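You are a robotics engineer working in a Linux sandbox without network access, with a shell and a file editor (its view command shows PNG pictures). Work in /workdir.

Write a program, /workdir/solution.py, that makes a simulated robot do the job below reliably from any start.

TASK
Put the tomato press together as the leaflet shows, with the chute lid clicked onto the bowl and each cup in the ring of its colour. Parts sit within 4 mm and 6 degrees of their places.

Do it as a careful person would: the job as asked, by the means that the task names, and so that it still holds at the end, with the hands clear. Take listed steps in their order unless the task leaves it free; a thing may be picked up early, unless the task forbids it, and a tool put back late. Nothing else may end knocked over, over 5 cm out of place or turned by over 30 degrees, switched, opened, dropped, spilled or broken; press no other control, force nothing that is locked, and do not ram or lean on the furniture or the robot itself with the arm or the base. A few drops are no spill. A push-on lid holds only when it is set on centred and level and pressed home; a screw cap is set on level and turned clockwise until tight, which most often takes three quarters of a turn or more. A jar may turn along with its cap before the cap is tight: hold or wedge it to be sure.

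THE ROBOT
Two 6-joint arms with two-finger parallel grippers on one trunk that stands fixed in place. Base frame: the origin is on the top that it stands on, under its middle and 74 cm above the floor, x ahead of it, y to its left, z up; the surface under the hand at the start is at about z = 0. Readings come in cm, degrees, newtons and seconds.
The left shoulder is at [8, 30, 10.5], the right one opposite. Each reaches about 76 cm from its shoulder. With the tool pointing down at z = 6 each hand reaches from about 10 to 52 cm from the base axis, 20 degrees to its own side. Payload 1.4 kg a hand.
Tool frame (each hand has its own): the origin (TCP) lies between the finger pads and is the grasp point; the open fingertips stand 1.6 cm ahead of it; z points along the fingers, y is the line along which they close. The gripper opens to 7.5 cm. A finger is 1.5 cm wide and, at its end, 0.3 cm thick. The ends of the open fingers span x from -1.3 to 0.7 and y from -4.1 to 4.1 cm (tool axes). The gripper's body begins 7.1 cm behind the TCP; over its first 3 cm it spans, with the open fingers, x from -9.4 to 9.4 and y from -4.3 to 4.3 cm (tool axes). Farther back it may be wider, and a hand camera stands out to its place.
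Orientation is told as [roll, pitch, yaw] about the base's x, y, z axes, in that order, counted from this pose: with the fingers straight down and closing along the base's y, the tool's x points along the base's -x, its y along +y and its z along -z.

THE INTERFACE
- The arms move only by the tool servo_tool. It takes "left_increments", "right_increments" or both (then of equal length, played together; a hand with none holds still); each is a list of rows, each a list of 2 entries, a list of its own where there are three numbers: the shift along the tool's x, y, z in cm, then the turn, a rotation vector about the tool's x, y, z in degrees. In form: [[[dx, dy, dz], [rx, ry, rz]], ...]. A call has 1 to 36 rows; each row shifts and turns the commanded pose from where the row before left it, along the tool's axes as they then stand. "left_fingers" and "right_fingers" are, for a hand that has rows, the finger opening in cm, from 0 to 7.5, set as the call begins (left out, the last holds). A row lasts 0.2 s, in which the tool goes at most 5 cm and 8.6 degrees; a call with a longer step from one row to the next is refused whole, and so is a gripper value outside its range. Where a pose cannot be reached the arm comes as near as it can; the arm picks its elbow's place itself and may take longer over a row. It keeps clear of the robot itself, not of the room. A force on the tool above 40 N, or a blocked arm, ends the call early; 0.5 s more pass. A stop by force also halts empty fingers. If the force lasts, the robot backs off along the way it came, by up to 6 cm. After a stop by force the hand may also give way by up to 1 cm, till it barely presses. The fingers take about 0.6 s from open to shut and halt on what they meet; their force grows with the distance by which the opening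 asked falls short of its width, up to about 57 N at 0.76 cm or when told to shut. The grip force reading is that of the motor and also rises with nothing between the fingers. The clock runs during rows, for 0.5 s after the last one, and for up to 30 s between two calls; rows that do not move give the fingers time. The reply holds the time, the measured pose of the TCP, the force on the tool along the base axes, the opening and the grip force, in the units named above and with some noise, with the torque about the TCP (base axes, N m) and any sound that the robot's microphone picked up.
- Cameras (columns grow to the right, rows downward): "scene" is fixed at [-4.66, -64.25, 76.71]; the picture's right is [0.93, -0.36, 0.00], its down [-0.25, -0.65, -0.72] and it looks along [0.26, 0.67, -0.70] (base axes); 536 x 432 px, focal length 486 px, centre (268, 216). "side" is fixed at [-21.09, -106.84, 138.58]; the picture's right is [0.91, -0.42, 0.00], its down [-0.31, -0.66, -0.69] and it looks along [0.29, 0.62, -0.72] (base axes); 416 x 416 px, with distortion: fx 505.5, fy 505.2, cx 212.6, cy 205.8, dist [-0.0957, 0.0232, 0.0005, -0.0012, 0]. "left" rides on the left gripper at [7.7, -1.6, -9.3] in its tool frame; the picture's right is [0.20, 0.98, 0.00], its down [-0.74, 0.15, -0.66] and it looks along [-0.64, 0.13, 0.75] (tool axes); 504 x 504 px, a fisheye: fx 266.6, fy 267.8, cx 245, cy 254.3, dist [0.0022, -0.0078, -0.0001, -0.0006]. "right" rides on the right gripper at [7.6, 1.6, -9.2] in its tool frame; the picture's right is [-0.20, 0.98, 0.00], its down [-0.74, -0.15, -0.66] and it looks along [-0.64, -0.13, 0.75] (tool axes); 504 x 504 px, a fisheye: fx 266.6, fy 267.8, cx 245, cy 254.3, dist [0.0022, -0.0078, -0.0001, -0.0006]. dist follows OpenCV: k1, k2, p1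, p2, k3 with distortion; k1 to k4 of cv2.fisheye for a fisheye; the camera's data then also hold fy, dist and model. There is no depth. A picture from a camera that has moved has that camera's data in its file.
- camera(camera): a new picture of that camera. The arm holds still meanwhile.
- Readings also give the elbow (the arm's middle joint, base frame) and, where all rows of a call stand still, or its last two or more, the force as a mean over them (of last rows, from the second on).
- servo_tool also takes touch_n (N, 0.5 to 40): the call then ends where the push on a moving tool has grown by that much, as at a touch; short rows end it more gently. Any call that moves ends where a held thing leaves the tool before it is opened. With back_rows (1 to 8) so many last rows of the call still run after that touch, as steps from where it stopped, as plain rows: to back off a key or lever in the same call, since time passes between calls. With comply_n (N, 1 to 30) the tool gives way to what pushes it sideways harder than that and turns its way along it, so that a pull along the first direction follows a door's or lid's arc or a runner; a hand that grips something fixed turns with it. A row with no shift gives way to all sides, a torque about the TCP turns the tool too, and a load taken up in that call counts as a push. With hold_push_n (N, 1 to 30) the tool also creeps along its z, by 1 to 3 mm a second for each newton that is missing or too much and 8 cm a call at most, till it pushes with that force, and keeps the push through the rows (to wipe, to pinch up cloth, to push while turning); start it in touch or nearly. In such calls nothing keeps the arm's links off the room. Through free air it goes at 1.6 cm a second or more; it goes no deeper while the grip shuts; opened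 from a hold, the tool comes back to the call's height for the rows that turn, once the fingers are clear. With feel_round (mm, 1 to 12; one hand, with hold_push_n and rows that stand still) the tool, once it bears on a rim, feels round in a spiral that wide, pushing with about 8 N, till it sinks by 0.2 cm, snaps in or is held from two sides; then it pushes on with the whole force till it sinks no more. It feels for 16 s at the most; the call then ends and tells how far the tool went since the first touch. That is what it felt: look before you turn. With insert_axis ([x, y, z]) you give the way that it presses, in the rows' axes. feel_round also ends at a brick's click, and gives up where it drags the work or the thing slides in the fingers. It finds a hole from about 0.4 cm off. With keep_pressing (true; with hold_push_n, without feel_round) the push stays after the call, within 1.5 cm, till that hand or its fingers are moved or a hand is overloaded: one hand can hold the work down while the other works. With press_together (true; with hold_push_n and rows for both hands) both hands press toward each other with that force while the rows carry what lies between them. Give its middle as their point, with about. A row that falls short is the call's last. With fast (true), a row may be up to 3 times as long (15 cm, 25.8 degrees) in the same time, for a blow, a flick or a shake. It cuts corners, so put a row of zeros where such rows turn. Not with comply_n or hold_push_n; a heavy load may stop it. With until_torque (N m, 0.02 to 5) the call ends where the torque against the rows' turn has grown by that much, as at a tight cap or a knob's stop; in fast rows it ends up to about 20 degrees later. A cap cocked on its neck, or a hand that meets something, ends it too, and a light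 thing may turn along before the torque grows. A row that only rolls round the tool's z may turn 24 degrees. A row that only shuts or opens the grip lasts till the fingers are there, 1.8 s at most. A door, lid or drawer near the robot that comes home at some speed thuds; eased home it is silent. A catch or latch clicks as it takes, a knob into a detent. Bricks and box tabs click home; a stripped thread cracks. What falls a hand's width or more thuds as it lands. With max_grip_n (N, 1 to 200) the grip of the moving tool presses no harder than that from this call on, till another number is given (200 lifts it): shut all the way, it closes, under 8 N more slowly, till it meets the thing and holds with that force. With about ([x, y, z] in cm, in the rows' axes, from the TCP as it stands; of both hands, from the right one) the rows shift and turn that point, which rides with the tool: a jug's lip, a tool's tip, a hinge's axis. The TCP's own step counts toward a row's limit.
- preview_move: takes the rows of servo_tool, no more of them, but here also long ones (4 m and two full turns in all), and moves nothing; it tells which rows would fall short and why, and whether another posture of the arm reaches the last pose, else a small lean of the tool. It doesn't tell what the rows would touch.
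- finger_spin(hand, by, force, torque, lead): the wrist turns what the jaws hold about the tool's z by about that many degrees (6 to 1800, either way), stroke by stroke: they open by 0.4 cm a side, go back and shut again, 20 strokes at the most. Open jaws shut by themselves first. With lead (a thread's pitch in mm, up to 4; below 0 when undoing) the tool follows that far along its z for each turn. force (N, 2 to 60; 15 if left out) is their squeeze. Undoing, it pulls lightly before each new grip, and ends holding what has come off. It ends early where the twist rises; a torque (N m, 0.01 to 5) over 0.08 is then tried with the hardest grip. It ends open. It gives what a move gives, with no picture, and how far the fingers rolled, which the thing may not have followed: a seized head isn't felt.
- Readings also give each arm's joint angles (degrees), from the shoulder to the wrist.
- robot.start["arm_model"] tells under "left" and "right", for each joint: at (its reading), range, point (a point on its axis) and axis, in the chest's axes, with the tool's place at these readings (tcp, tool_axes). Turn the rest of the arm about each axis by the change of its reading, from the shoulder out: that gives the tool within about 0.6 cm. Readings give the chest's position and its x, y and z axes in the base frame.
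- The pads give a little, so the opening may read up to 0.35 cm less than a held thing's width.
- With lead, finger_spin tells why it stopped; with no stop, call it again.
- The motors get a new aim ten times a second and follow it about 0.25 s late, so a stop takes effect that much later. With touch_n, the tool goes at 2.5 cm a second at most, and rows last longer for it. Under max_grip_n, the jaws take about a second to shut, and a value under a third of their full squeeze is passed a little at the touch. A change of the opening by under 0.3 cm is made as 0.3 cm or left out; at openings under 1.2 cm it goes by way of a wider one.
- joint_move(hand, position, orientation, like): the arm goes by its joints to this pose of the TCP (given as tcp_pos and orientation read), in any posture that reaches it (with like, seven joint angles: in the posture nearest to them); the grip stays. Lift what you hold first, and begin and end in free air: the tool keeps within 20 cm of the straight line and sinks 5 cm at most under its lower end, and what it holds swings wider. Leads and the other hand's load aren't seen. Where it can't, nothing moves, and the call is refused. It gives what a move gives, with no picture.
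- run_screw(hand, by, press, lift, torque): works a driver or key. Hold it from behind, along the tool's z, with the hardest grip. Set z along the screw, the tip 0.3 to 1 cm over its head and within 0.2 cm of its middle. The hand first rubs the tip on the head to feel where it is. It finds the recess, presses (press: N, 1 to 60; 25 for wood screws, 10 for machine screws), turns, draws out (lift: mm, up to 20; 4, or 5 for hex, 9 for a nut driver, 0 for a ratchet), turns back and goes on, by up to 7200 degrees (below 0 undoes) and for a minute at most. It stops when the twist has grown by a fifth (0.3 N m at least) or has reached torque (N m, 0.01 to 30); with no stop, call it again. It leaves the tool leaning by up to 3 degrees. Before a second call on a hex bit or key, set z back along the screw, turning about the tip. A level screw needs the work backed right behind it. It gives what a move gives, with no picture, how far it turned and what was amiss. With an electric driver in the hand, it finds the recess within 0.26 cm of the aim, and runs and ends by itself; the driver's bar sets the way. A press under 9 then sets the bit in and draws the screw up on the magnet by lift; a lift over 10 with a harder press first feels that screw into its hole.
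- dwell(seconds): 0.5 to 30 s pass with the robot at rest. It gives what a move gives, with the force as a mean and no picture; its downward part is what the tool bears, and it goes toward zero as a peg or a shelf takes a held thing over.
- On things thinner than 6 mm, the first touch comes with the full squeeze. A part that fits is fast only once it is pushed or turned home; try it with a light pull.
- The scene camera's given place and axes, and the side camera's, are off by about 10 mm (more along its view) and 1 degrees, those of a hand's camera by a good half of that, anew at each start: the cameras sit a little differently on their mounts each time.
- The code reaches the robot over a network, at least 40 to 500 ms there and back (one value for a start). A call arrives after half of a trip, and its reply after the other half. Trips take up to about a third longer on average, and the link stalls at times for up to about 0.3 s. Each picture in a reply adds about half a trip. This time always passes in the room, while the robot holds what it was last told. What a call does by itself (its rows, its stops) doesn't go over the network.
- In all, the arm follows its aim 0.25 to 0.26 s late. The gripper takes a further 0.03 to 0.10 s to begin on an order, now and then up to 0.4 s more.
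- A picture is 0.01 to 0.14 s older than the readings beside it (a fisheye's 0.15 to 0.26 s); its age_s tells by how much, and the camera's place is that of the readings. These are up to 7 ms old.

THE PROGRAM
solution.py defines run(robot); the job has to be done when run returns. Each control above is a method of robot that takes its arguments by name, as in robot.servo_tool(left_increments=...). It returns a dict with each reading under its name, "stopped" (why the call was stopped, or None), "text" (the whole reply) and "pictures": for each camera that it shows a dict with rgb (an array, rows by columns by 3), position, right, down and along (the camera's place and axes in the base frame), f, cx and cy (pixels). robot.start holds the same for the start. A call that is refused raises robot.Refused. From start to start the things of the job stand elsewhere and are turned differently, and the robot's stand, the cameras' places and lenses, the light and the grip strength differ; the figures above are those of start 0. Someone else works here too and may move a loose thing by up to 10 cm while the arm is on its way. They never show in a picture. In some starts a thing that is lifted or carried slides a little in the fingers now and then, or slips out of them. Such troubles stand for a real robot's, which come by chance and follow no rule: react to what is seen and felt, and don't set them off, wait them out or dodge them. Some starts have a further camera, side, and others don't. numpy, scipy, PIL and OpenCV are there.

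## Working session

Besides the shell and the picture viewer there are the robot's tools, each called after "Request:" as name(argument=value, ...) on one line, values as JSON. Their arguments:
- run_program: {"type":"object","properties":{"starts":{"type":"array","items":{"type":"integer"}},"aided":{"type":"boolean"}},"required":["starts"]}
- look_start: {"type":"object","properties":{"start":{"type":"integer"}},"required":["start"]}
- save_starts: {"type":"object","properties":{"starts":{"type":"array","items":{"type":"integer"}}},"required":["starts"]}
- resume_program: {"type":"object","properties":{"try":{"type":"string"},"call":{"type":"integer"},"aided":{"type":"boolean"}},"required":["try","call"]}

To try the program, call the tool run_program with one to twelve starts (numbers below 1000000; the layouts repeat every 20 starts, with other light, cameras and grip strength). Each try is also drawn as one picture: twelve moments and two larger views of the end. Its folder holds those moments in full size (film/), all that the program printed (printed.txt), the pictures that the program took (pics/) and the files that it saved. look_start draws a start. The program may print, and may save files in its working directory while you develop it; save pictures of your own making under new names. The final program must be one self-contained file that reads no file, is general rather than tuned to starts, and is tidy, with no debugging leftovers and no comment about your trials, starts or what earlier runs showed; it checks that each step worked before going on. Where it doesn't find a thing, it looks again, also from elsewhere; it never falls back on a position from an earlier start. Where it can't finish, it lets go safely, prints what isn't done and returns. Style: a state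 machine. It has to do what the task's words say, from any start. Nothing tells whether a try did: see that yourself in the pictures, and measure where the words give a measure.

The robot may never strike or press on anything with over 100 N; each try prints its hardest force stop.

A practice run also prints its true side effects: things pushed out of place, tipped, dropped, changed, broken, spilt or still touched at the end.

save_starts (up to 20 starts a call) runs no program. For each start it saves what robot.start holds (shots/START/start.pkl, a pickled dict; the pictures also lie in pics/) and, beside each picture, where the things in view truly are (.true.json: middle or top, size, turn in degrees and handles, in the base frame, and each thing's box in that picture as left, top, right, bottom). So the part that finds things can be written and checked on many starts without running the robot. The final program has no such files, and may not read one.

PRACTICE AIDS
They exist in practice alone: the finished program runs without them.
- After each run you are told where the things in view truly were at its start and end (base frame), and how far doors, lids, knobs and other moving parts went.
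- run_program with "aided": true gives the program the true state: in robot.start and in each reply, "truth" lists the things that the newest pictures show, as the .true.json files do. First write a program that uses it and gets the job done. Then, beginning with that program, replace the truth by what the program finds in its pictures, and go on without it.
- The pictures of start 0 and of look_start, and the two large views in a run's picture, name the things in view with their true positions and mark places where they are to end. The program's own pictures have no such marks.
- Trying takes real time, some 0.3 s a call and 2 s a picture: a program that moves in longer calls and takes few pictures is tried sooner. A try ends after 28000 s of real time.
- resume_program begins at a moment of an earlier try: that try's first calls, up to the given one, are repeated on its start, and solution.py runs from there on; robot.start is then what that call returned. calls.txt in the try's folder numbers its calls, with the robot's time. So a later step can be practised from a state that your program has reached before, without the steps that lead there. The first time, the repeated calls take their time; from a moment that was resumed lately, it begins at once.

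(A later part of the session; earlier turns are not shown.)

```bash
cd /workdir; echo '{}' > dev/cfg.json; wc -l src/*.py; cat src/a_geom.py src/f_belief.py
```

```text
   96 src/a_geom.py
  257 src/b_shapes.py
  206 src/c_vision.py
   84 src/d_parts.py
   98 src/e_kin.py
  171 src/f_belief.py
  257 src/g_scene.py
  142 src/h_arm.py
  281 src/i_plan.py
  443 src/j_job.py
 2035 total
import copy
import dataclasses
import functools
import itertools
import math

import cv2
import numpy as np
from numpy.linalg import inv, norm
from scipy.spatial import ConvexHull
from scipy.spatial.distance import cdist
from scipy.spatial.transform import Rotation

# ---------------------------------------------------------------- geometry (cm, degrees)

UP = np.array([0.0, 0.0, 1.0])
TOOL_DOWN = np.diag([-1.0, 1.0, -1.0])


def unit(v):
    v = np.asarray(v, float)
    return v / (norm(v, axis=-1, keepdims=True) + 1e-12)


def rot(v):
    """Rotation matrix of a rotation vector."""
    return cv2.Rodrigues(np.radians(np.asarray(v, float)))[0]


def rotvec(R):
    return np.degrees(Rotation.from_matrix(R[:3, :3]).as_rotvec())


def rot_x(a):
    return rot([a, 0, 0])


def rot_y(a):
    return rot([0, a, 0])


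def rot_z(a):
    return rot([0, 0, a])


def pose(R=None, p=(0, 0, 0)):
    M = np.eye(4)
    if R is not None:
        M[:3, :3] = R
    M[:3, 3] = p
    return M


def shift(x, y, z):
    return pose(None, (x, y, z))


def apply(M, points):
    return np.asarray(points, float) @ M[:3, :3].T + M[:3, 3]


def wrap(a):
    return (a + 180.0) % 360.0 - 180.0


def heading(v):
    return math.degrees(math.atan2(v[1], v[0]))


def angle_between(a, b):
    return math.degrees(math.acos(np.clip(unit(a) @ unit(b), -1, 1)))


def turn_onto(a, b):
    """The least rotation that takes direction a to direction b."""
    return rot(unit(np.cross(a, b)) * angle_between(a, b))


def tilt_of(M):
    return angle_between(M[:3, 2], UP)


def nudge(M, d):
    """M moved in its own axes by a shift d[:3] and a turn d[3:]."""
    return M @ pose(rot(d[3:]), d[:3])


def gap(A, B):
    """The nudge that takes A to B."""
    D = inv(A) @ B
    return np.r_[D[:3, 3], rotvec(D)]


def blend(A, B, s):
    turn = rotvec(A[:3, :3].T @ B[:3, :3])
    return pose(A[:3, :3] @ rot(turn * s), (1 - s) * A[:3, 3] + s * B[:3, 3])
# ---------------------------------------------------------------- what is known of the arms and the things

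FIT_FLOOR = sigmas(0.03, 0.03, 0.03, 0.15, 0.15, 0.15)
SLACK = sigmas(0.09, 0.09, 0.1, 0.25, 0.3, 0.25)
JOINTS, SAG, ROOT, FLANGE, PLAY, MOUNT = (slice(a, a + 6) for a in range(0, 36, 6))
ARM_SPREAD = np.r_[[1.0, 1.0, 1.2, 2.0, 2.0, 1.5], [1e-4, 0.02, 0.03, 0.08, 0.1, 1e-4], [0.6, 0.6, 0.3, 0.5, 0.5, 0.3],
                   [0.25, 0.25, 0.25, 0.8, 0.8, 0.8], np.sqrt(np.diag(SLACK)), [0.4, 0.4, 0.9, 0.5, 0.5, 0.5]]


class Belief:
    """A Kalman filter over small corrections to its members, each of which takes its own in by correct()."""

    def __init__(self):
        self.cov, self.rows = np.zeros((0, 0)), {}

    def reset(self, member, spread):
        """From now on the member is known within this covariance, whatever is known of the others."""
        if member not in self.rows:
            self.rows[member] = len(self.cov) + np.arange(len(spread))
            self.cov = np.pad(self.cov, (0, len(spread)))
        self.fade(self.rows[member], 0.0, spread)

    def fade(self, rows, kept, added):
        self.cov[rows] *= kept
        self.cov[:, rows] *= kept
        self.cov[np.ix_(rows, rows)] += added

    def turn(self, thing, angle, doubt):
        """Turns a thing about its axis; its turn is then known within doubt."""
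        rows, J = self.rows[thing], np.kron(np.eye(2), rot_z(-angle))
        thing.pose = thing.pose @ pose(rot_z(angle))
        self.cov[rows] = J @ self.cov[rows]
        self.cov[:, rows] = self.cov[:, rows] @ J.T
        self.fade(rows[5:], 0.0, doubt ** 2)

    def matrix(self, terms):
        H = np.zeros((6, len(self.cov)))
        for member, part in terms:
            H[:, self.rows[member]] += part
        return H

    def spread(self, terms):
        """The covariance of a sum of the members' corrections, each times its matrix."""
        H = self.matrix(terms)
        return H @ self.cov @ H.T + 1e-6 * np.eye(6)

    def learn(self, terms, expected, fit, floor=FIT_FLOOR):
        """Takes in a fit of a pose that was expected elsewhere, and whose nudge the terms make up."""
        H = self.matrix(terms)
        shared = self.cov @ H.T
        gain = shared @ inv(np.eye(6) + fit.info @ (H @ shared + floor))
        correction = gain @ (fit.info @ gap(expected, fit.pose) + fit.pull)
        self.cov -= gain @ fit.info @ shared.T
        self.cov = (self.cov + self.cov.T) / 2
        for member, rows in self.rows.items():
            member.correct(correction[rows])


class ArmModel:
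    """Where a tool and its camera truly are at given readings of the joints."""

    def __init__(self, name, belief):
        self.name, self.side, self.belief = name, SIDES[name], belief
        self.errors = np.zeros(len(ARM_SPREAD))
        belief.reset(self, sigmas(*ARM_SPREAD))
        s = self.side
        along = unit([-0.643, 0.1335 * s, 0.7542])
        right = unit(np.cross([-0.7385, 0.153 * s, -0.6565], along))
        self.drawn_mount = pose(np.array([right, np.cross(along, right), along]).T, (7.72, -1.58 * s, -9.3))
        self.root = shift(6, 30 * s, 0)
        self.q, self.width, self.seen_at = np.zeros(6), 7.5, np.zeros(6)

    def correct(self, change):
        self.errors += change

    def true_tool(self, q):
        e = self.errors
        tool = forward(self.side, q + e[JOINTS] + e[SAG] * weight_pull(self.side, q))
        return nudge(nudge(self.root, e[ROOT]) @ inv(self.root) @ tool, e[FLANGE] + e[PLAY])

    def posture_for(self, tool):
        """The readings at which the tool truly has this pose."""
        q = inverse(self.side, tool)
        for _ in range(3):
            q = inverse(self.side, forward(self.side, q) @ inv(self.true_tool(q)) @ tool)
        return q

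    @property
    def world(self):
        return self.true_tool(self.q)

    @property
    def mount(self):
        return nudge(self.drawn_mount, self.errors[MOUNT])

    @property
    def camera(self):
        return self.world @ self.mount

    def terms(self, M):
        """How the errors of the model move a pose M that rides with the tool."""
        J, pull, tool = jacobian(self.side, self.q), weight_pull(self.side, self.q), self.world
        moves = np.c_[J, J * pull, carried(self.root, tool), np.eye(6), np.eye(6), np.zeros((6, 6))]
        return [(self, carried(tool, M) @ moves)]

    def mount_terms(self, M):
        """How the error of the camera's mount moves what is seen at pose M in its axes."""
        return [(self, np.c_[np.zeros((6, 30)), -carried(np.eye(4), M)])]

    def loosen(self):
        """Forgets as much of the joints' play as they may have changed it by since the last picture."""
        kept = 0.85 * math.exp(-norm(self.q - self.seen_at) / 40)
        self.errors[PLAY] *= kept
        self.belief.fade(self.belief.rows[self][PLAY], kept, (1 - kept ** 2) * SLACK)
        self.seen_at = self.q


class Thing:
    """A thing of the job. Its pose is told in the axes of its holder: the table (None), the base or an arm.

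    order is the number of turns about its axis that leave it looking the same, or 0 if it is round."""

    def __init__(self, name, solids, colour, order=0):
        self.name, self.shape, self.solids, self.colour, self.order = name, solids, solids, colour, order
        self.pose, self.holder = None, None
        self.points, self.normals = skin_of(solids, 1.2)
        self.radius = np.hypot(*self.points[:, :2].T).max()
        self.height = self.points[:, 2].max()
        self.foot = np.abs(self.points[:, :2]).max(0).min()
        self.middle = (self.points.min(0) + self.points.max(0)) / 2
        self.small = self.radius < 12
        self.rights_itself = min(0.6 * heading((self.middle[2], self.points[self.points[:, 2] < 0.1, 0].max())), 25)
        self.body = [s for s in solids if isinstance(s, Lathe) and not s.frame[:3, 3].any()]
        self.features = [s for s in solids if s not in self.body and self.small]
        self.turn_proof = 0
        self.stands_at = 0.3 if self.small else 0
        self.floor = FIT_FLOOR * (100 if self.height < 2 and not self.small else 1)

    def correct(self, change):
        if self.pose is not None:
            self.pose = nudge(self.pose, change)

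    def squash(self, direction, share):
        """A soft ring now shows narrower by that share along a direction in its axes, and longer across it."""
        turn = pose(rot_z(heading(direction)))
        self.solids = transformed(self.shape, turn @ np.diag([1 - share, 1 + 0.9 * share, 1, 1]) @ turn.T)

    def lying_tilts(self):
        """The tilts at which it can lie on its side."""
        points = skin_of([s for s in self.shape if s in self.body or isinstance(s, Rib)], 0.3)[0]
        profile = np.c_[np.hypot(*points[:, :2].T), points[:, 2]]
        hull = ConvexHull(profile.round(1))
        sides = zip(hull.equations, profile[hull.simplices])
        return [heading((-z, r)) for (r, z, _), (a, b) in sides if r > 0.5 and norm(a - b) > 2]

    def resting(self, R):
        """Its pose when it rests at this orientation, with its middle over the origin."""
        return pose(R, -np.r_[R[:2] @ self.middle, (self.points @ R[2]).min()])

    def about_middle(self, spread, R):
        """A covariance told about its middle in level axes, as that of a nudge when it has orientation R."""
        J = carried(pose(R.T, self.middle), np.eye(4))
        return J @ spread @ J.T

    @property
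    def world(self):
        return self.pose if self.holder is None else self.holder.world @ self.pose

    def terms(self, M):
        """How the errors of this thing and of its holder move a pose M that rides with it."""
        return [(self, carried(self.world, M))] + ([] if self.holder is None else self.holder.terms(M))
```

```bash
cd /workdir; cat src/d_parts.py
```

```text
# ---------------------------------------------------------------- the things of the job
# Each has its origin in the middle of its foot. The base has its own on the shaft's axis, y toward the posts.

RING = np.array([5.77, -9.43, 1.26])


def base_shape():
    housing = [(0, 1.26), (6.49, 1.26), (5.92, 8.86), (5.55, 9.9), (1.38, 9.9), (1.38, 11.5), (1.18, 11.72),
               (0.63, 11.72), (0.63, 14.34), (0.27, 15.0), (0, 15.0)]
    solids = [Lathe(housing, soft=(2, 5, 6)),
              prism([(x, y - 3.0) for x, y in rounded(10.55, 11.05, 3.14, 4)], (0.45, 1.26))]
    for s in (-1, 1):
        solids += [disc(r, pose(None, RING * [s, 1, 1])) for r in (3.9, 3.49, 3.23)]
        solids.append(box((0.74 * s, 1.69 * s), (5.93, 7.59), (9.92, 11.68)))
    return solids + [box((-1.7, 1.7), (5.5, 7.6), (1.26, 9.9), drawn=False)]


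def cup_shape():
    return [Lathe([(0, 0), (2.88, 0), (3.03, 0.15), (3.36, 7.0), (3.16, 7.0), (2.86, 0.33), (0, 0.33)], soft=(1, 2))]


def bowl_shape():
    wall = [(1.46, 0), (5.27, 0), (5.5, 0.23), (5.5, 6.2), (5.15, 6.2), (5.15, 0.5), (1.46, 0.5)]
    spouts = [Lathe([(0, 0), (0.66, 0), (0.66, 3.73), (0, 3.73)],
                    pose(rot_z(a)) @ pose(rot_y(100.3), (5.4, 0, 1.75)), soft=(1,)) for a in (-122, -58)]
    return [Lathe(wall, soft=(1, 2)), *spouts, box((-0.55, 0.55), (5.45, 7.2), (0.2, 1.5))]


def seal_shape():
    return [Lathe([(1.45, 0), (2.22, 0), (2.2, 0.8), (1.99, 1.15), (1.45, 1.15)], soft=(2,))]


def cage_shape():
    rings = [Lathe([(4.58, 5.56), (4.97, 5.56), (4.97, 6.38), (4.58, 6.38)]),
             Lathe([(3.97, 0), (5.07, 0), (5.07, 0.47), (3.97, 0.47)])]
    return rings + [box((4.56, 4.89), (-0.38, 0.38), (0.47, 5.56), pose(rot_z(a))) for a in range(0, 360, 60)]


def sieve_shape():
    return [Lathe([(2.47, 0), (3.08, 0), (3.08, 0.42), (3.41, 0.42), (4.38, 6.65), (4.43, 6.65), (4.43, 7.6),
                   (4.01, 7.6), (4.01, 6.65), (3.08, 0.43), (2.47, 0.43)], soft=(4, 5))]


def auger_shape():
    core = [(0, 0), (2.55, 0), (2.55, 2.89), (1.68, 4.62), (0.76, 4.99), (0.76, 7.27), (0.63, 7.4), (0, 7.4)]
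    flights = [Rib(helix([(2.57, 0.46), (2.57, 3.16), (2.01, 4.22)], a, a + 468), 0.285) for a in (0, 180)]
    return [Lathe(core, soft=(2, 5)), *flights]


def lid_shape():
    return [Lathe([(5.53, 0), (5.8, 0), (5.78, 3.03), (5.46, 3.45), (2.43, 3.45), (2.43, 8.5), (2.03, 8.5),
                   (2.03, 3.1), (5.53, 2.8)], hard=(2, 3))]


def funnel_shape():
    return [Lathe([(2.55, 0), (2.85, 0), (2.85, 1.33), (5.38, 3.6), (4.98, 3.6), (2.81, 1.58), (2.12, 1.58),
                   (2.12, 1.28), (2.55, 1.28)])]


def pusher_shape():
    return [Lathe([(0, 0), (1.62, 0), (1.92, 0.3), (1.92, 4.59), (2.53, 4.59), (2.53, 4.99), (1.28, 4.99),
                   (1.28, 7.66), (1.04, 7.9), (0, 7.9)], soft=(1, 2, 7, 8))]


def tray_shape():
    outer, inner = rounded(15.5, 15.0, 1.6, 1), rounded(15.05, 14.55, 1.3, 1)
    rim = [prism([outer[k - 1], outer[k], inner[k], inner[k - 1]], (0.2, 1.2)) for k in range(len(outer))]
    return rim + [box((-14.6, 14.6), (-14.1, 14.1), (0, 0.3), drawn=False)]


@functools.lru_cache(64)
def finger_shape(width):
    """The gripper in tool axes at this opening; only the fingers' long edges and tips are drawn."""
    solids = [box((-9, 0.1), (-4.6, 4.6), (-20, -6.3), drawn=False)]
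    for s in (-1, 1):
        tip, kink, knee = ([(x, s * (width / 2 + y), z) for x in xs for y in ys] for xs, ys, z in FINGER)
        for piece in (Hull(tip + kink), Hull(kink + knee)):
            piece.keep_edges((np.abs(piece.tangents[:, 2]) > 0.1) | (piece.points[:, 2] > 1))
            solids.append(piece)
        solids.append(box((-6, 0.7), (s * (width / 2 + 0.2), s * (width / 2 + 2.3)), (-7.5, -4.86), drawn=False))
    return solids


FINGER = (((0.48, -0.74), (0, 0.25), 1.6), ((0.65, -3.12), (0.07, 0.64), -1.25), ((0.7, -6.0), (0.23, 2.09), -4.85))
```

```bash
cd /workdir; cat src/g_scene.py src/h_arm.py
```

```text
# ---------------------------------------------------------------- finding and following the things

#        name: shape, order, colour (mean and spread of brightness, red over green, yellow over blue)
LOOKS = {
    "green cup": (cup_shape, 0, ((3.8, -0.6, 0.28), (0.5, 0.2, 0.12))),
    "red cup": (cup_shape, 0, ((3.7, 1.2, 0.72), (0.6, 0.35, 0.25))),
    "base": (base_shape, 1, ((4.75, 0.03, 0.13), (0.4, 0.04, 0.04))),
    "bowl": (bowl_shape, 1, ((4.4, -0.07, -0.035), (0.3, 0.04, 0.04))),
    "funnel": (funnel_shape, 0, ((4.1, 0.95, 0.57), (0.4, 0.27, 0.18))),
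    "lid": (lid_shape, 0, ((4.7, -0.045, -0.025), (0.3, 0.04, 0.04))),
    "sieve": (sieve_shape, 0, ((4.25, -0.04, 0.01), (0.45, 0.06, 0.05))),
    "cage": (cage_shape, 6, ((4.75, 0.03, 0.13), (0.35, 0.05, 0.04))),
    "pusher": (pusher_shape, 0, ((3.5, -0.03, -0.01), (0.3, 0.07, 0.05))),
    "auger": (auger_shape, 2, ((3.85, 0.31, 0.45), (0.35, 0.08, 0.16))),
    "seal": (seal_shape, 0, ((4.0, -0.48, -0.66), (0.45, 0.12, 0.16))),
    "green tray": (tray_shape, 2, ((4.4, -0.18, 0.045), (0.3, 0.04, 0.04))),
    "white tray": (tray_shape, 2, ((4.9, 0.04, 0.06), (0.35, 0.04, 0.04))),
}
TRAYS = ("green tray", "white tray")
TABLE = np.stack(np.meshgrid(np.arange(-4, 60, 0.6), np.arange(-85, 85, 0.6)), -1).reshape(-1, 2)
MAST = [Lathe([(0, 0), (5.2, 0), (5.2, 5), (0, 5)], drawn=False),
        Lathe([(0, 0), (3, 0), (3, 90), (0, 90)], pose(rot_y(-12), (0, 0, 4)), drawn=False)]
STANDING = sigmas(0.7, 0.7, 0.2, 0.15, 0.15, 5)
FALLEN = sigmas(0.7, 0.7, 0.6, 7, 7, 7)
GOOD_FIT, FAIR_FIT, NO_FIT, LEAST_EDGES = 0.6, 0.5, 0.3, 14


def visible(view, points, blockers):
    """Those of the points, in the camera's axes, that the picture shows."""
    points = points[view.usable[view.index(view.project(points))] > 0]
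    for solids, at in blockers:
        points = points[first_hit(solids, at, np.zeros(3), points) > 1]
    return points


def colour_share(view, thing, M, blockers):
    """How well the colour goes with the thing where it would show at pose M, and what share of it would."""
    step = len(thing.points) // 200 + 1
    points, normals = apply(M, thing.points[::step]), thing.normals[::step] @ M[:3, :3].T
    points = (points + 0.05 * normals)[(unit(-points) * normals).sum(1) > 0.2]
    points = points[first_hit(thing.shape, M, np.zeros(3), points) > 1]
    shown = visible(view, points, blockers)
    likeness = view.likeness(thing.colour)[view.index(view.project(shown))]
    return likeness.sum() / max(len(shown), 1), len(shown) / max(len(points), 1)


class Hunt:
    """A search of the whole table, in one picture, for a thing that stands upright on it."""

    def __init__(self, view, camera, thing, blockers):
        self.view, self.thing, self.eye, self.to_camera = view, thing, camera[:3, 3], inv(camera)
        self.rng, self.outlines = np.random.default_rng(0), {}
        self.free = view.usable.copy()
        for solid in blockers[0][0]:
            corners = view.project(apply(blockers[0][1], solid.points))
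            cv2.fillConvexPoly(self.free, cv2.convexHull(corners.astype(np.int32)), 0)
        self.likeness = view.likeness(thing.colour) * self.free

    def bearing(self, places):
        return np.degrees(np.arctan2(self.eye[1] - places[:, 1], self.eye[0] - places[:, 0]))

    def pixels(self, places, points):
        """Where these points of the thing would show, for each of its places (x, y, turn)."""
        M = spin(2, places[:, 2])
        M[:, :2, 3], M[:, 2, 3] = places[:, :2], self.thing.stands_at
        M = (self.to_camera @ M).astype(np.float32)
        return self.view.project(points.astype(np.float32) @ M[:, :3, :3].swapaxes(1, 2) + M[:, None, :3, 3])

    def colour(self, places, count):
        points = self.thing.points[np.linspace(0, len(self.thing.points) - 1, count).astype(int)]
        at = self.view.index(self.pixels(places, points))
        return self.likeness[at].sum(1) / np.maximum(self.free[at].sum(1), 0.5 * count)

    def outline(self, far, bearing):
        """Edge points, and points just beyond them, as they show from that far and that side."""
        if (far, bearing) not in self.outlines:
            eye = rot_z(bearing) @ [far, 0, self.eye[2]]
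            p, t, n, there, _ = all_edges(self.thing.shape, eye)
            k = np.flatnonzero(there)
            k = k[::len(k) // 250 + 1]
            k = k[first_hit(self.thing.shape, np.eye(4), eye, p[k] + 0.04 * n[k] - eye) > 1]
            k = k[np.linspace(0, len(k) - 1, 70).astype(int)]
            self.outlines[far, bearing] = np.stack([p[k], p[k] + 0.05 * t[k]])
        return self.outlines[far, bearing]

    def edges(self, places, level):
        far = 8 * np.rint(norm(places[:, :2] - self.eye[:2], axis=1) / 8) + 0.1
        bearing = 30 * np.rint((self.bearing(places) - places[:, 2]) % (360 / (self.thing.order or 360)) / 30)
        keys, which = np.unique(np.c_[far, bearing], axis=0, return_inverse=True)
        value = np.zeros(len(places))
        for k, key in enumerate(keys):
            at, beyond = (self.pixels(places[which == k], p) for p in self.outline(*key))
            index = self.view.index(at)
            seen = self.view.edge_maps()[level][(bin_of((beyond - at)[..., ::-1] * [-1, 1]), *index)]
            value[which == k] = (seen * self.free[index]).sum(1) / np.maximum(self.free[index].sum(1), 45)
        return value * BLURS[level]

    def turned(self, places):
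        """The places with their turns brought into one period; a round thing faces the eye."""
        order, bearing = self.thing.order, self.bearing(places)
        places[:, 2] = bearing - ((bearing - places[:, 2]) % (360 / order) if order else 0)
        return places

    def best_places(self, allowed, count):
        places = self.turned(np.c_[allowed, self.rng.uniform(0, 360, len(allowed))])
        places = np.repeat(places[self.colour(places, 12) > 0.25], 8 if self.thing.order == 1 else 1, 0)
        places[:, 2] = self.rng.uniform(0, 360, len(places))
        places = self.turned(places[self.rng.permutation(len(places))[:4000]])
        lever = np.array([1, 1, math.radians(self.thing.radius) if self.thing.order else 0])
        for level, step in ((0, 0.1 * self.thing.radius), (0, 0.05 * self.thing.radius), (1, 0.2), (1, 0)):
            if not len(places):
                return []
            value = self.edges(places, level) + 0.5 * self.colour(places, 40)
            order, kept = np.argsort(-value)[:500], []
            while len(order) and len(kept) < (24 if step > 0.2 else 8 if step else count):
                kept.append(places[order[0]])
                order = order[norm((places[order] - kept[-1]) * lever, axis=1) > max(2 * step, 1.0)]
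            places = np.array(kept)
            if step:
                more = np.repeat(places, 50, 0) + self.rng.normal(size=(50 * len(kept), 3)) * step / (lever + 1e-9)
                places = self.turned(np.r_[places, more])
        return [pose(rot_z(a), (x, y, self.thing.stands_at)) for x, y, a in places]


class Scene:
    """All that the hands' cameras have told of the things."""

    def __init__(self, belief):
        self.belief = belief
        self.things = {name: Thing(name, shape(), colour, order) for name, (shape, order, colour) in LOOKS.items()}
        self.base, self.red_side = self.things["base"], 0.0

    def known(self):
        return [thing for thing in self.things.values() if thing.pose is not None]

    def put(self, thing, holder, world, spread):
        """The thing now rides with this holder, at that pose within that covariance."""
        thing.holder, thing.pose = holder, world if holder is None else inv(holder.world) @ world
        thing.solids = thing.shape
        self.belief.reset(thing, spread)

    def doubt(self, thing, spread):
        self.belief.fade(self.belief.rows[thing], 1.0, spread)

    def blockers(self, arm, thing):
        to_camera = inv(arm.camera)
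        return [(finger_shape(round(arm.width, 1)), inv(arm.mount))] + [
            (other.solids, to_camera @ other.world) for other in self.known() if other is not thing]

    @staticmethod
    def sight(arm, world):
        """A pose in the camera's axes, and the terms of the error that the arm adds to it."""
        M = inv(arm.camera) @ world
        return M, [(member, -J) for member, J in arm.terms(world)] + arm.mount_terms(M)

    def fit_fingers(self, arm, view):
        M = inv(arm.mount)
        terms = arm.mount_terms(M)
        fit = locate(view, finger_shape(round(arm.width, 2)), M, self.belief.spread(terms), tries=5)
        if fit.score > GOOD_FIT:
            self.belief.learn(terms, M, fit)

    def follow(self, arm, view, thing, doubt=None):
        """Fits a known thing to a picture: True if it is there, False if not, None if the picture can't tell.

        With a doubt, the thing may have moved by that covariance since it was last seen."""
        (M, terms), blockers = self.sight(arm, thing.world), self.blockers(arm, thing)
        terms += thing.terms(thing.world)
        spread = self.belief.spread(terms) + FIT_FLOOR
        turns = (-24, -16, -8, 8, 16, 24) if thing.features and spread[5, 5] > 7 ** 2 else ()
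        fit = locate(view, thing.solids, M, spread, blockers, turns=turns)
        if doubt is not None and fit.score < 0.7:
            moved = locate(view, thing.solids, M, spread + doubt, blockers, tries=5)
            if moved.score > max(fit.score + 0.08, FAIR_FIT) and moved.count > LEAST_EDGES:
                self.doubt(thing, doubt)
                fit = moved
        return self.accept(arm, view, thing, fit, thing.floor)

    def accept(self, arm, view, thing, fit, floor):
        if fit.count < LEAST_EDGES:
            return None
        if fit.score < FAIR_FIT:
            return False
        M, terms = self.sight(arm, thing.world)
        self.belief.learn(terms + thing.terms(thing.world), M, fit, floor)
        if thing is self.base:
            self.read_rings(arm, view)
        else:
            self.find_turn(arm, view, thing)
        return True

    def find(self, arm, view, thing, within=np.inf, fallen=False):
        """Looks for a thing all over the table, or that near its last place; tells whether it was found.

        One that may have fallen is also sought aslant, and on its side."""
        places = self.open_places(thing, 0.5 if fallen else 0.8)
        if within < np.inf:
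            places = places[norm(places - thing.world[:2, 3], axis=1) < within]
        standing = STANDING * (1 if thing.small else np.diag([1, 1, 0.01, 1, 1, 1]))
        upright = Hunt(view, arm.camera, thing, self.blockers(arm, thing)).best_places(places, 3)
        guesses = [(world, standing, 0.04, ()) for world in upright]
        if fallen and thing.small:
            guesses += [(world, thing.about_middle(FALLEN, world[:3, :3]), 0, ()) for world in upright]
            for tilt in thing.lying_tilts():
                rest = thing.resting(rot_y(tilt))
                lying = Thing(thing.name, transformed(thing.shape, rest), thing.colour, 1)
                turns = np.arange(0, 360 / thing.order, 15)[1:] if thing.features else ()
                for world in Hunt(view, arm.camera, lying, self.blockers(arm, thing)).best_places(places, 2):
                    guesses.append((world @ rest, thing.about_middle(FALLEN, rest[:3, :3]), 0, turns))
        best, stands = (0, None), (thing.pose, thing.holder)
        for world, spread, bonus, turns in guesses:
            thing.pose, thing.holder = world, None
            (M, terms), blockers = self.sight(arm, world), self.blockers(arm, thing)
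            fit = locate(view, thing.shape, M, self.belief.spread(terms) + spread, blockers,
                         swarm=600 if bonus else 2500, turns=turns)
            colour, share = colour_share(view, thing, fit.pose, blockers)
            if fit.score > GOOD_FIT and colour > 0.55 and (fit.score - NO_FIT) * fit.count > (9 if share > 0.6 else 55):
                best = max(best, (fit.score + 0.3 * colour + bonus, (fit, world, spread)), key=lambda pair: pair[0])
        thing.pose, thing.holder = stands
        if best[1] is None:
            return False
        fit, world, spread = best[1]
        self.put(thing, None, world, spread)
        thing.turn_proof = 0
        return self.accept(arm, view, thing, fit, thing.floor + sigmas(0, 0, 0, 0, 0, 5))

    def open_places(self, thing, apart):
        """The places on the table that are apart from the other things by this share of both feet."""
        places = TABLE[norm(TABLE, axis=1) > 4 + thing.foot]
        for other in self.known():
            if other is not thing and other.holder is None and (other.name in TRAYS) == (thing.name in TRAYS):
                places = places[norm(places - apply(other.pose, other.middle)[:2], axis=1) > apart * (thing.foot + other.foot)]
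        return places

    def find_turn(self, arm, view, thing):
        """Tries every turn of a nearly round thing about its axis, unless an earlier picture has settled it."""
        if not thing.features or thing.turn_proof > 6 or thing.holder is not None:
            return
        M = inv(arm.camera) @ thing.world
        blockers = self.blockers(arm, thing) + [(thing.body, M)]
        turns, merits = np.arange(0, 360 / thing.order, 3), []
        for turn in turns:
            o = Outline(view, thing.features, M @ pose(rot_z(turn)), blockers)
            merits.append((view.agreement(o.pixels, o.normals, 1.5) - 0.35) @ o.weight if len(o.ids) else 0)
        merits, best = np.array(merits), turns[np.argmax(merits)]
        proof = merits.max() - merits[np.abs(wrap((turns - best) * thing.order)) > 25].max()
        if proof > thing.turn_proof:
            thing.turn_proof = proof
            self.belief.turn(thing, wrap(best * thing.order) / thing.order, 3)

    def read_rings(self, arm, view):
        """Gathers on which side of the base the red ring lies: it is the redder one."""
        circle = Lathe.revolve([[3.7, 0.05]], np.linspace(0, 2 * np.pi, 40))
        for side in (-1, 1):
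            points = apply(inv(arm.camera) @ self.base.world, circle + RING * [side, 1, 1])
            points = visible(view, points, self.blockers(arm, None))
            self.red_side += side * view.tints[view.index(view.project(points))][:, 1].sum()
# ---------------------------------------------------------------- moving an arm

ROWS_A_CALL = 36
WIDE_OPEN = 7.5
STIFFNESS = np.array([140.0, 140, 140, 20, 20, 20])  # N cm a degree
# Degrees by which each joint lags: always, by friction, by the hand's weight, by the friction under that weight.
LAG = np.array([[0, 0.36, 0, 0], [0, 0.1, -0.1, 0.85], [0, 0.3, -0.1, 0.5],
                [0.1, 0.66, -1.5, 0.75], [0, 0.58, -1.5, 0.75], [0, 0.52, 0, 0]])


class Stopped(Exception):
    """A move that should have gone through free air did not."""


def camera_pose(picture):
    u, _, vt = np.linalg.svd(np.array([picture[k] for k in ("right", "down", "along")]).T)
    return pose(u @ vt, picture["position"])


class Arm(ArmModel):
    """An arm whose soft joints are led by as much as their friction and their load hold them back."""

    def __init__(self, robot, name, belief):
        super().__init__(name, belief)
        self.robot = robot
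        self.read(robot.start)
        self.aim = forward(self.side, self.q)
        self.drawn_mount = inv(self.aim) @ camera_pose(robot.start["pictures"][name])
        self.lag, self.lag_spread = LAG.copy(), np.tile(sigmas(0.4, 0.1, 0.2, 0.1), (6, 1, 1))
        self.weight, self.weight_at, self.heard = 0.0, np.zeros(3), ""

    def read(self, reply):
        roll, pitch, yaw = reply[self.name + "_orientation"]
        tool = pose(rot_z(yaw) @ rot_y(pitch) @ rot_x(roll) @ TOOL_DOWN, reply[self.name + "_tcp_pos"])
        self.q, self.width = inverse(self.side, tool), reply[self.name + "_gripper_width"]

    def look(self):
        picture = self.robot.camera(camera=self.name)["pictures"][self.name]
        self.q = inverse(self.side, camera_pose(picture) @ inv(self.drawn_mount))
        self.loosen()
        return View(picture)

    def command(self, tools, fingers=None):
        """Sends the aim through these poses, a row or more for each; tells why it stopped, if it did."""
        rows = []
        for tool in tools:
            whole = gap(self.aim, tool)
            count = int(max(norm(whole[:3]) / 4.8, norm(whole[3:]) / 8.3)) + 1
            for left in range(count, 0, -1):
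                step = gap(self.aim, blend(self.aim, tool, 1 / left)).round(6)
                rows.append([step[:3].tolist(), step[3:].tolist()])
                self.aim = nudge(self.aim, step)
        options = {} if fingers is None else {self.name + "_fingers": float(min(fingers, WIDE_OPEN))}
        for k in range(0, len(rows), ROWS_A_CALL):
            reply = self.robot.servo_tool(**{self.name + "_increments": rows[k:k + ROWS_A_CALL]}, **options)
            self.read(reply)
            self.heard += reply["text"].partition("heard:")[2].partition("\n")[0]
            if reply["stopped"] or "out of reach" in reply["text"]:
                self.aim = forward(self.side, self.q)
                self.doubt_lag(0.5)
                return reply["stopped"] or "out of reach"
        return None

    def doubt_lag(self, by):
        self.lag_spread[:, 0, 0] += by ** 2

    def follow(self, postures, free=True, push=0.0, fingers=None):
        """Takes the joints through these readings, a row each, while it pushes down with that force.

        In free air it learns how they lag."""
        postures = np.array(postures)
        steps, senses = np.diff(np.vstack([self.q, postures]), axis=0), [np.zeros(6)]
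        for step in steps:
            senses.append(np.clip(senses[-1] + step / 0.12, -1, 1))
        sense, pull = np.array(senses[1:]), weight_pull(self.side, postures) / 30
        causes = np.stack([np.ones_like(pull), sense, pull, sense * np.abs(pull)], -1)
        load = (push - self.weight) * weight_pull(self.side, postures, self.weight_at) / STIFFNESS
        aims = np.clip(postures + (causes * self.lag).sum(-1) + load, LOW - 1.5, HIGH + 1.5)
        stopped = self.command(forward(self.side, np.r_[aims, aims[-1:]]), fingers)
        if stopped:
            raise Stopped(stopped)
        if free:
            self.doubt_lag(0.05 + 0.004 * np.abs(steps.sum(0)).max())
            self.learn_lag(causes[-1], postures[-1] - self.q, 0.2 + 0.08 * np.abs(steps).max())

    def learn_lag(self, causes, short, noise):
        for k in np.flatnonzero(np.abs(causes[:, 1]) == 1):
            h, P = causes[k], self.lag_spread[k]
            gain = P @ h / (h @ P @ h + noise ** 2)
            self.lag[k] += gain * np.clip(short[k], -1, 1)
            self.lag_spread[k] = P - np.outer(gain, h @ P)

    def travel(self, way, speed=3.0, fingers=None):
        """Goes by the joints through some postures, easing from one to the next."""
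        postures, start = [], self.q
        for goal in way:
            s = np.linspace(0, 1, int(1.5 * way_length(self.side, start, goal) / speed) + 3)[1:, None]
            postures += list(start + (goal - start) * s * s * (3 - 2 * s))
            start = goal
        self.follow(postures, fingers=fingers)
        if np.abs(self.q - way[-1]).max() > 2.5:
            self.align_aim(way[-1])

    def align_aim(self, q):
        """Sets the aim anew, at a posture close by."""
        tool = forward(self.side, q)
        angles = Rotation.from_matrix(tool[:3, :3] @ TOOL_DOWN).as_euler("xyz", degrees=True)
        try:
            self.read(self.robot.joint_move(hand=self.name, position=tool[:3, 3].tolist(),
                                            orientation=angles.tolist(), like=np.insert(q, 2, 0).tolist()))
        except self.robot.Refused as refusal:
            raise Stopped(str(refusal)) from refusal
        self.aim, self.lag[:, 0] = tool, LAG[:, 0]
        self.doubt_lag(0.2)

    def glide(self, *goals, speed=0.6, **options):
        """Takes the tool along straight lines through poses that it is truly to have."""
        tools = [self.world]
        for goal in goals:
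            start, way = tools[-1], gap(tools[-1], goal)
            count = int(max(norm(way[:3]), norm(way[3:]) / 3) / speed) + (2 if len(goals) == 1 else 1)
            tools += [blend(start, goal, k / count) for k in range(1, count + 1)]
        self.follow(self.posture_for(np.array(tools[1:])), **options)

    def settle(self, goal, point, within, tries=4):
        """Glides to a pose, and again until a point that rides with the tool is that close to its place."""
        for _ in range(tries):
            off = apply(self.world, point) - apply(goal, point)
            if norm(off * [1, 1, 0.3]) < within and norm(gap(self.world, goal)[3:]) < 1.2:
                return
            self.glide(goal)

    def set_fingers(self, opening):
        self.command([self.aim], opening)
        self.doubt_lag(0.2)


def way_length(side, a, b):
    """About how far the hand goes between two postures, with its turn counted in."""
    tools = forward(side, np.linspace(a, b, 4))
    return max(norm(np.diff(tools[:, :3, 3], axis=0), axis=1).sum(),
               norm(rotvec(inv(tools[0]) @ tools[-1])) / 1.7, np.abs(a - b).max() / 2)
```

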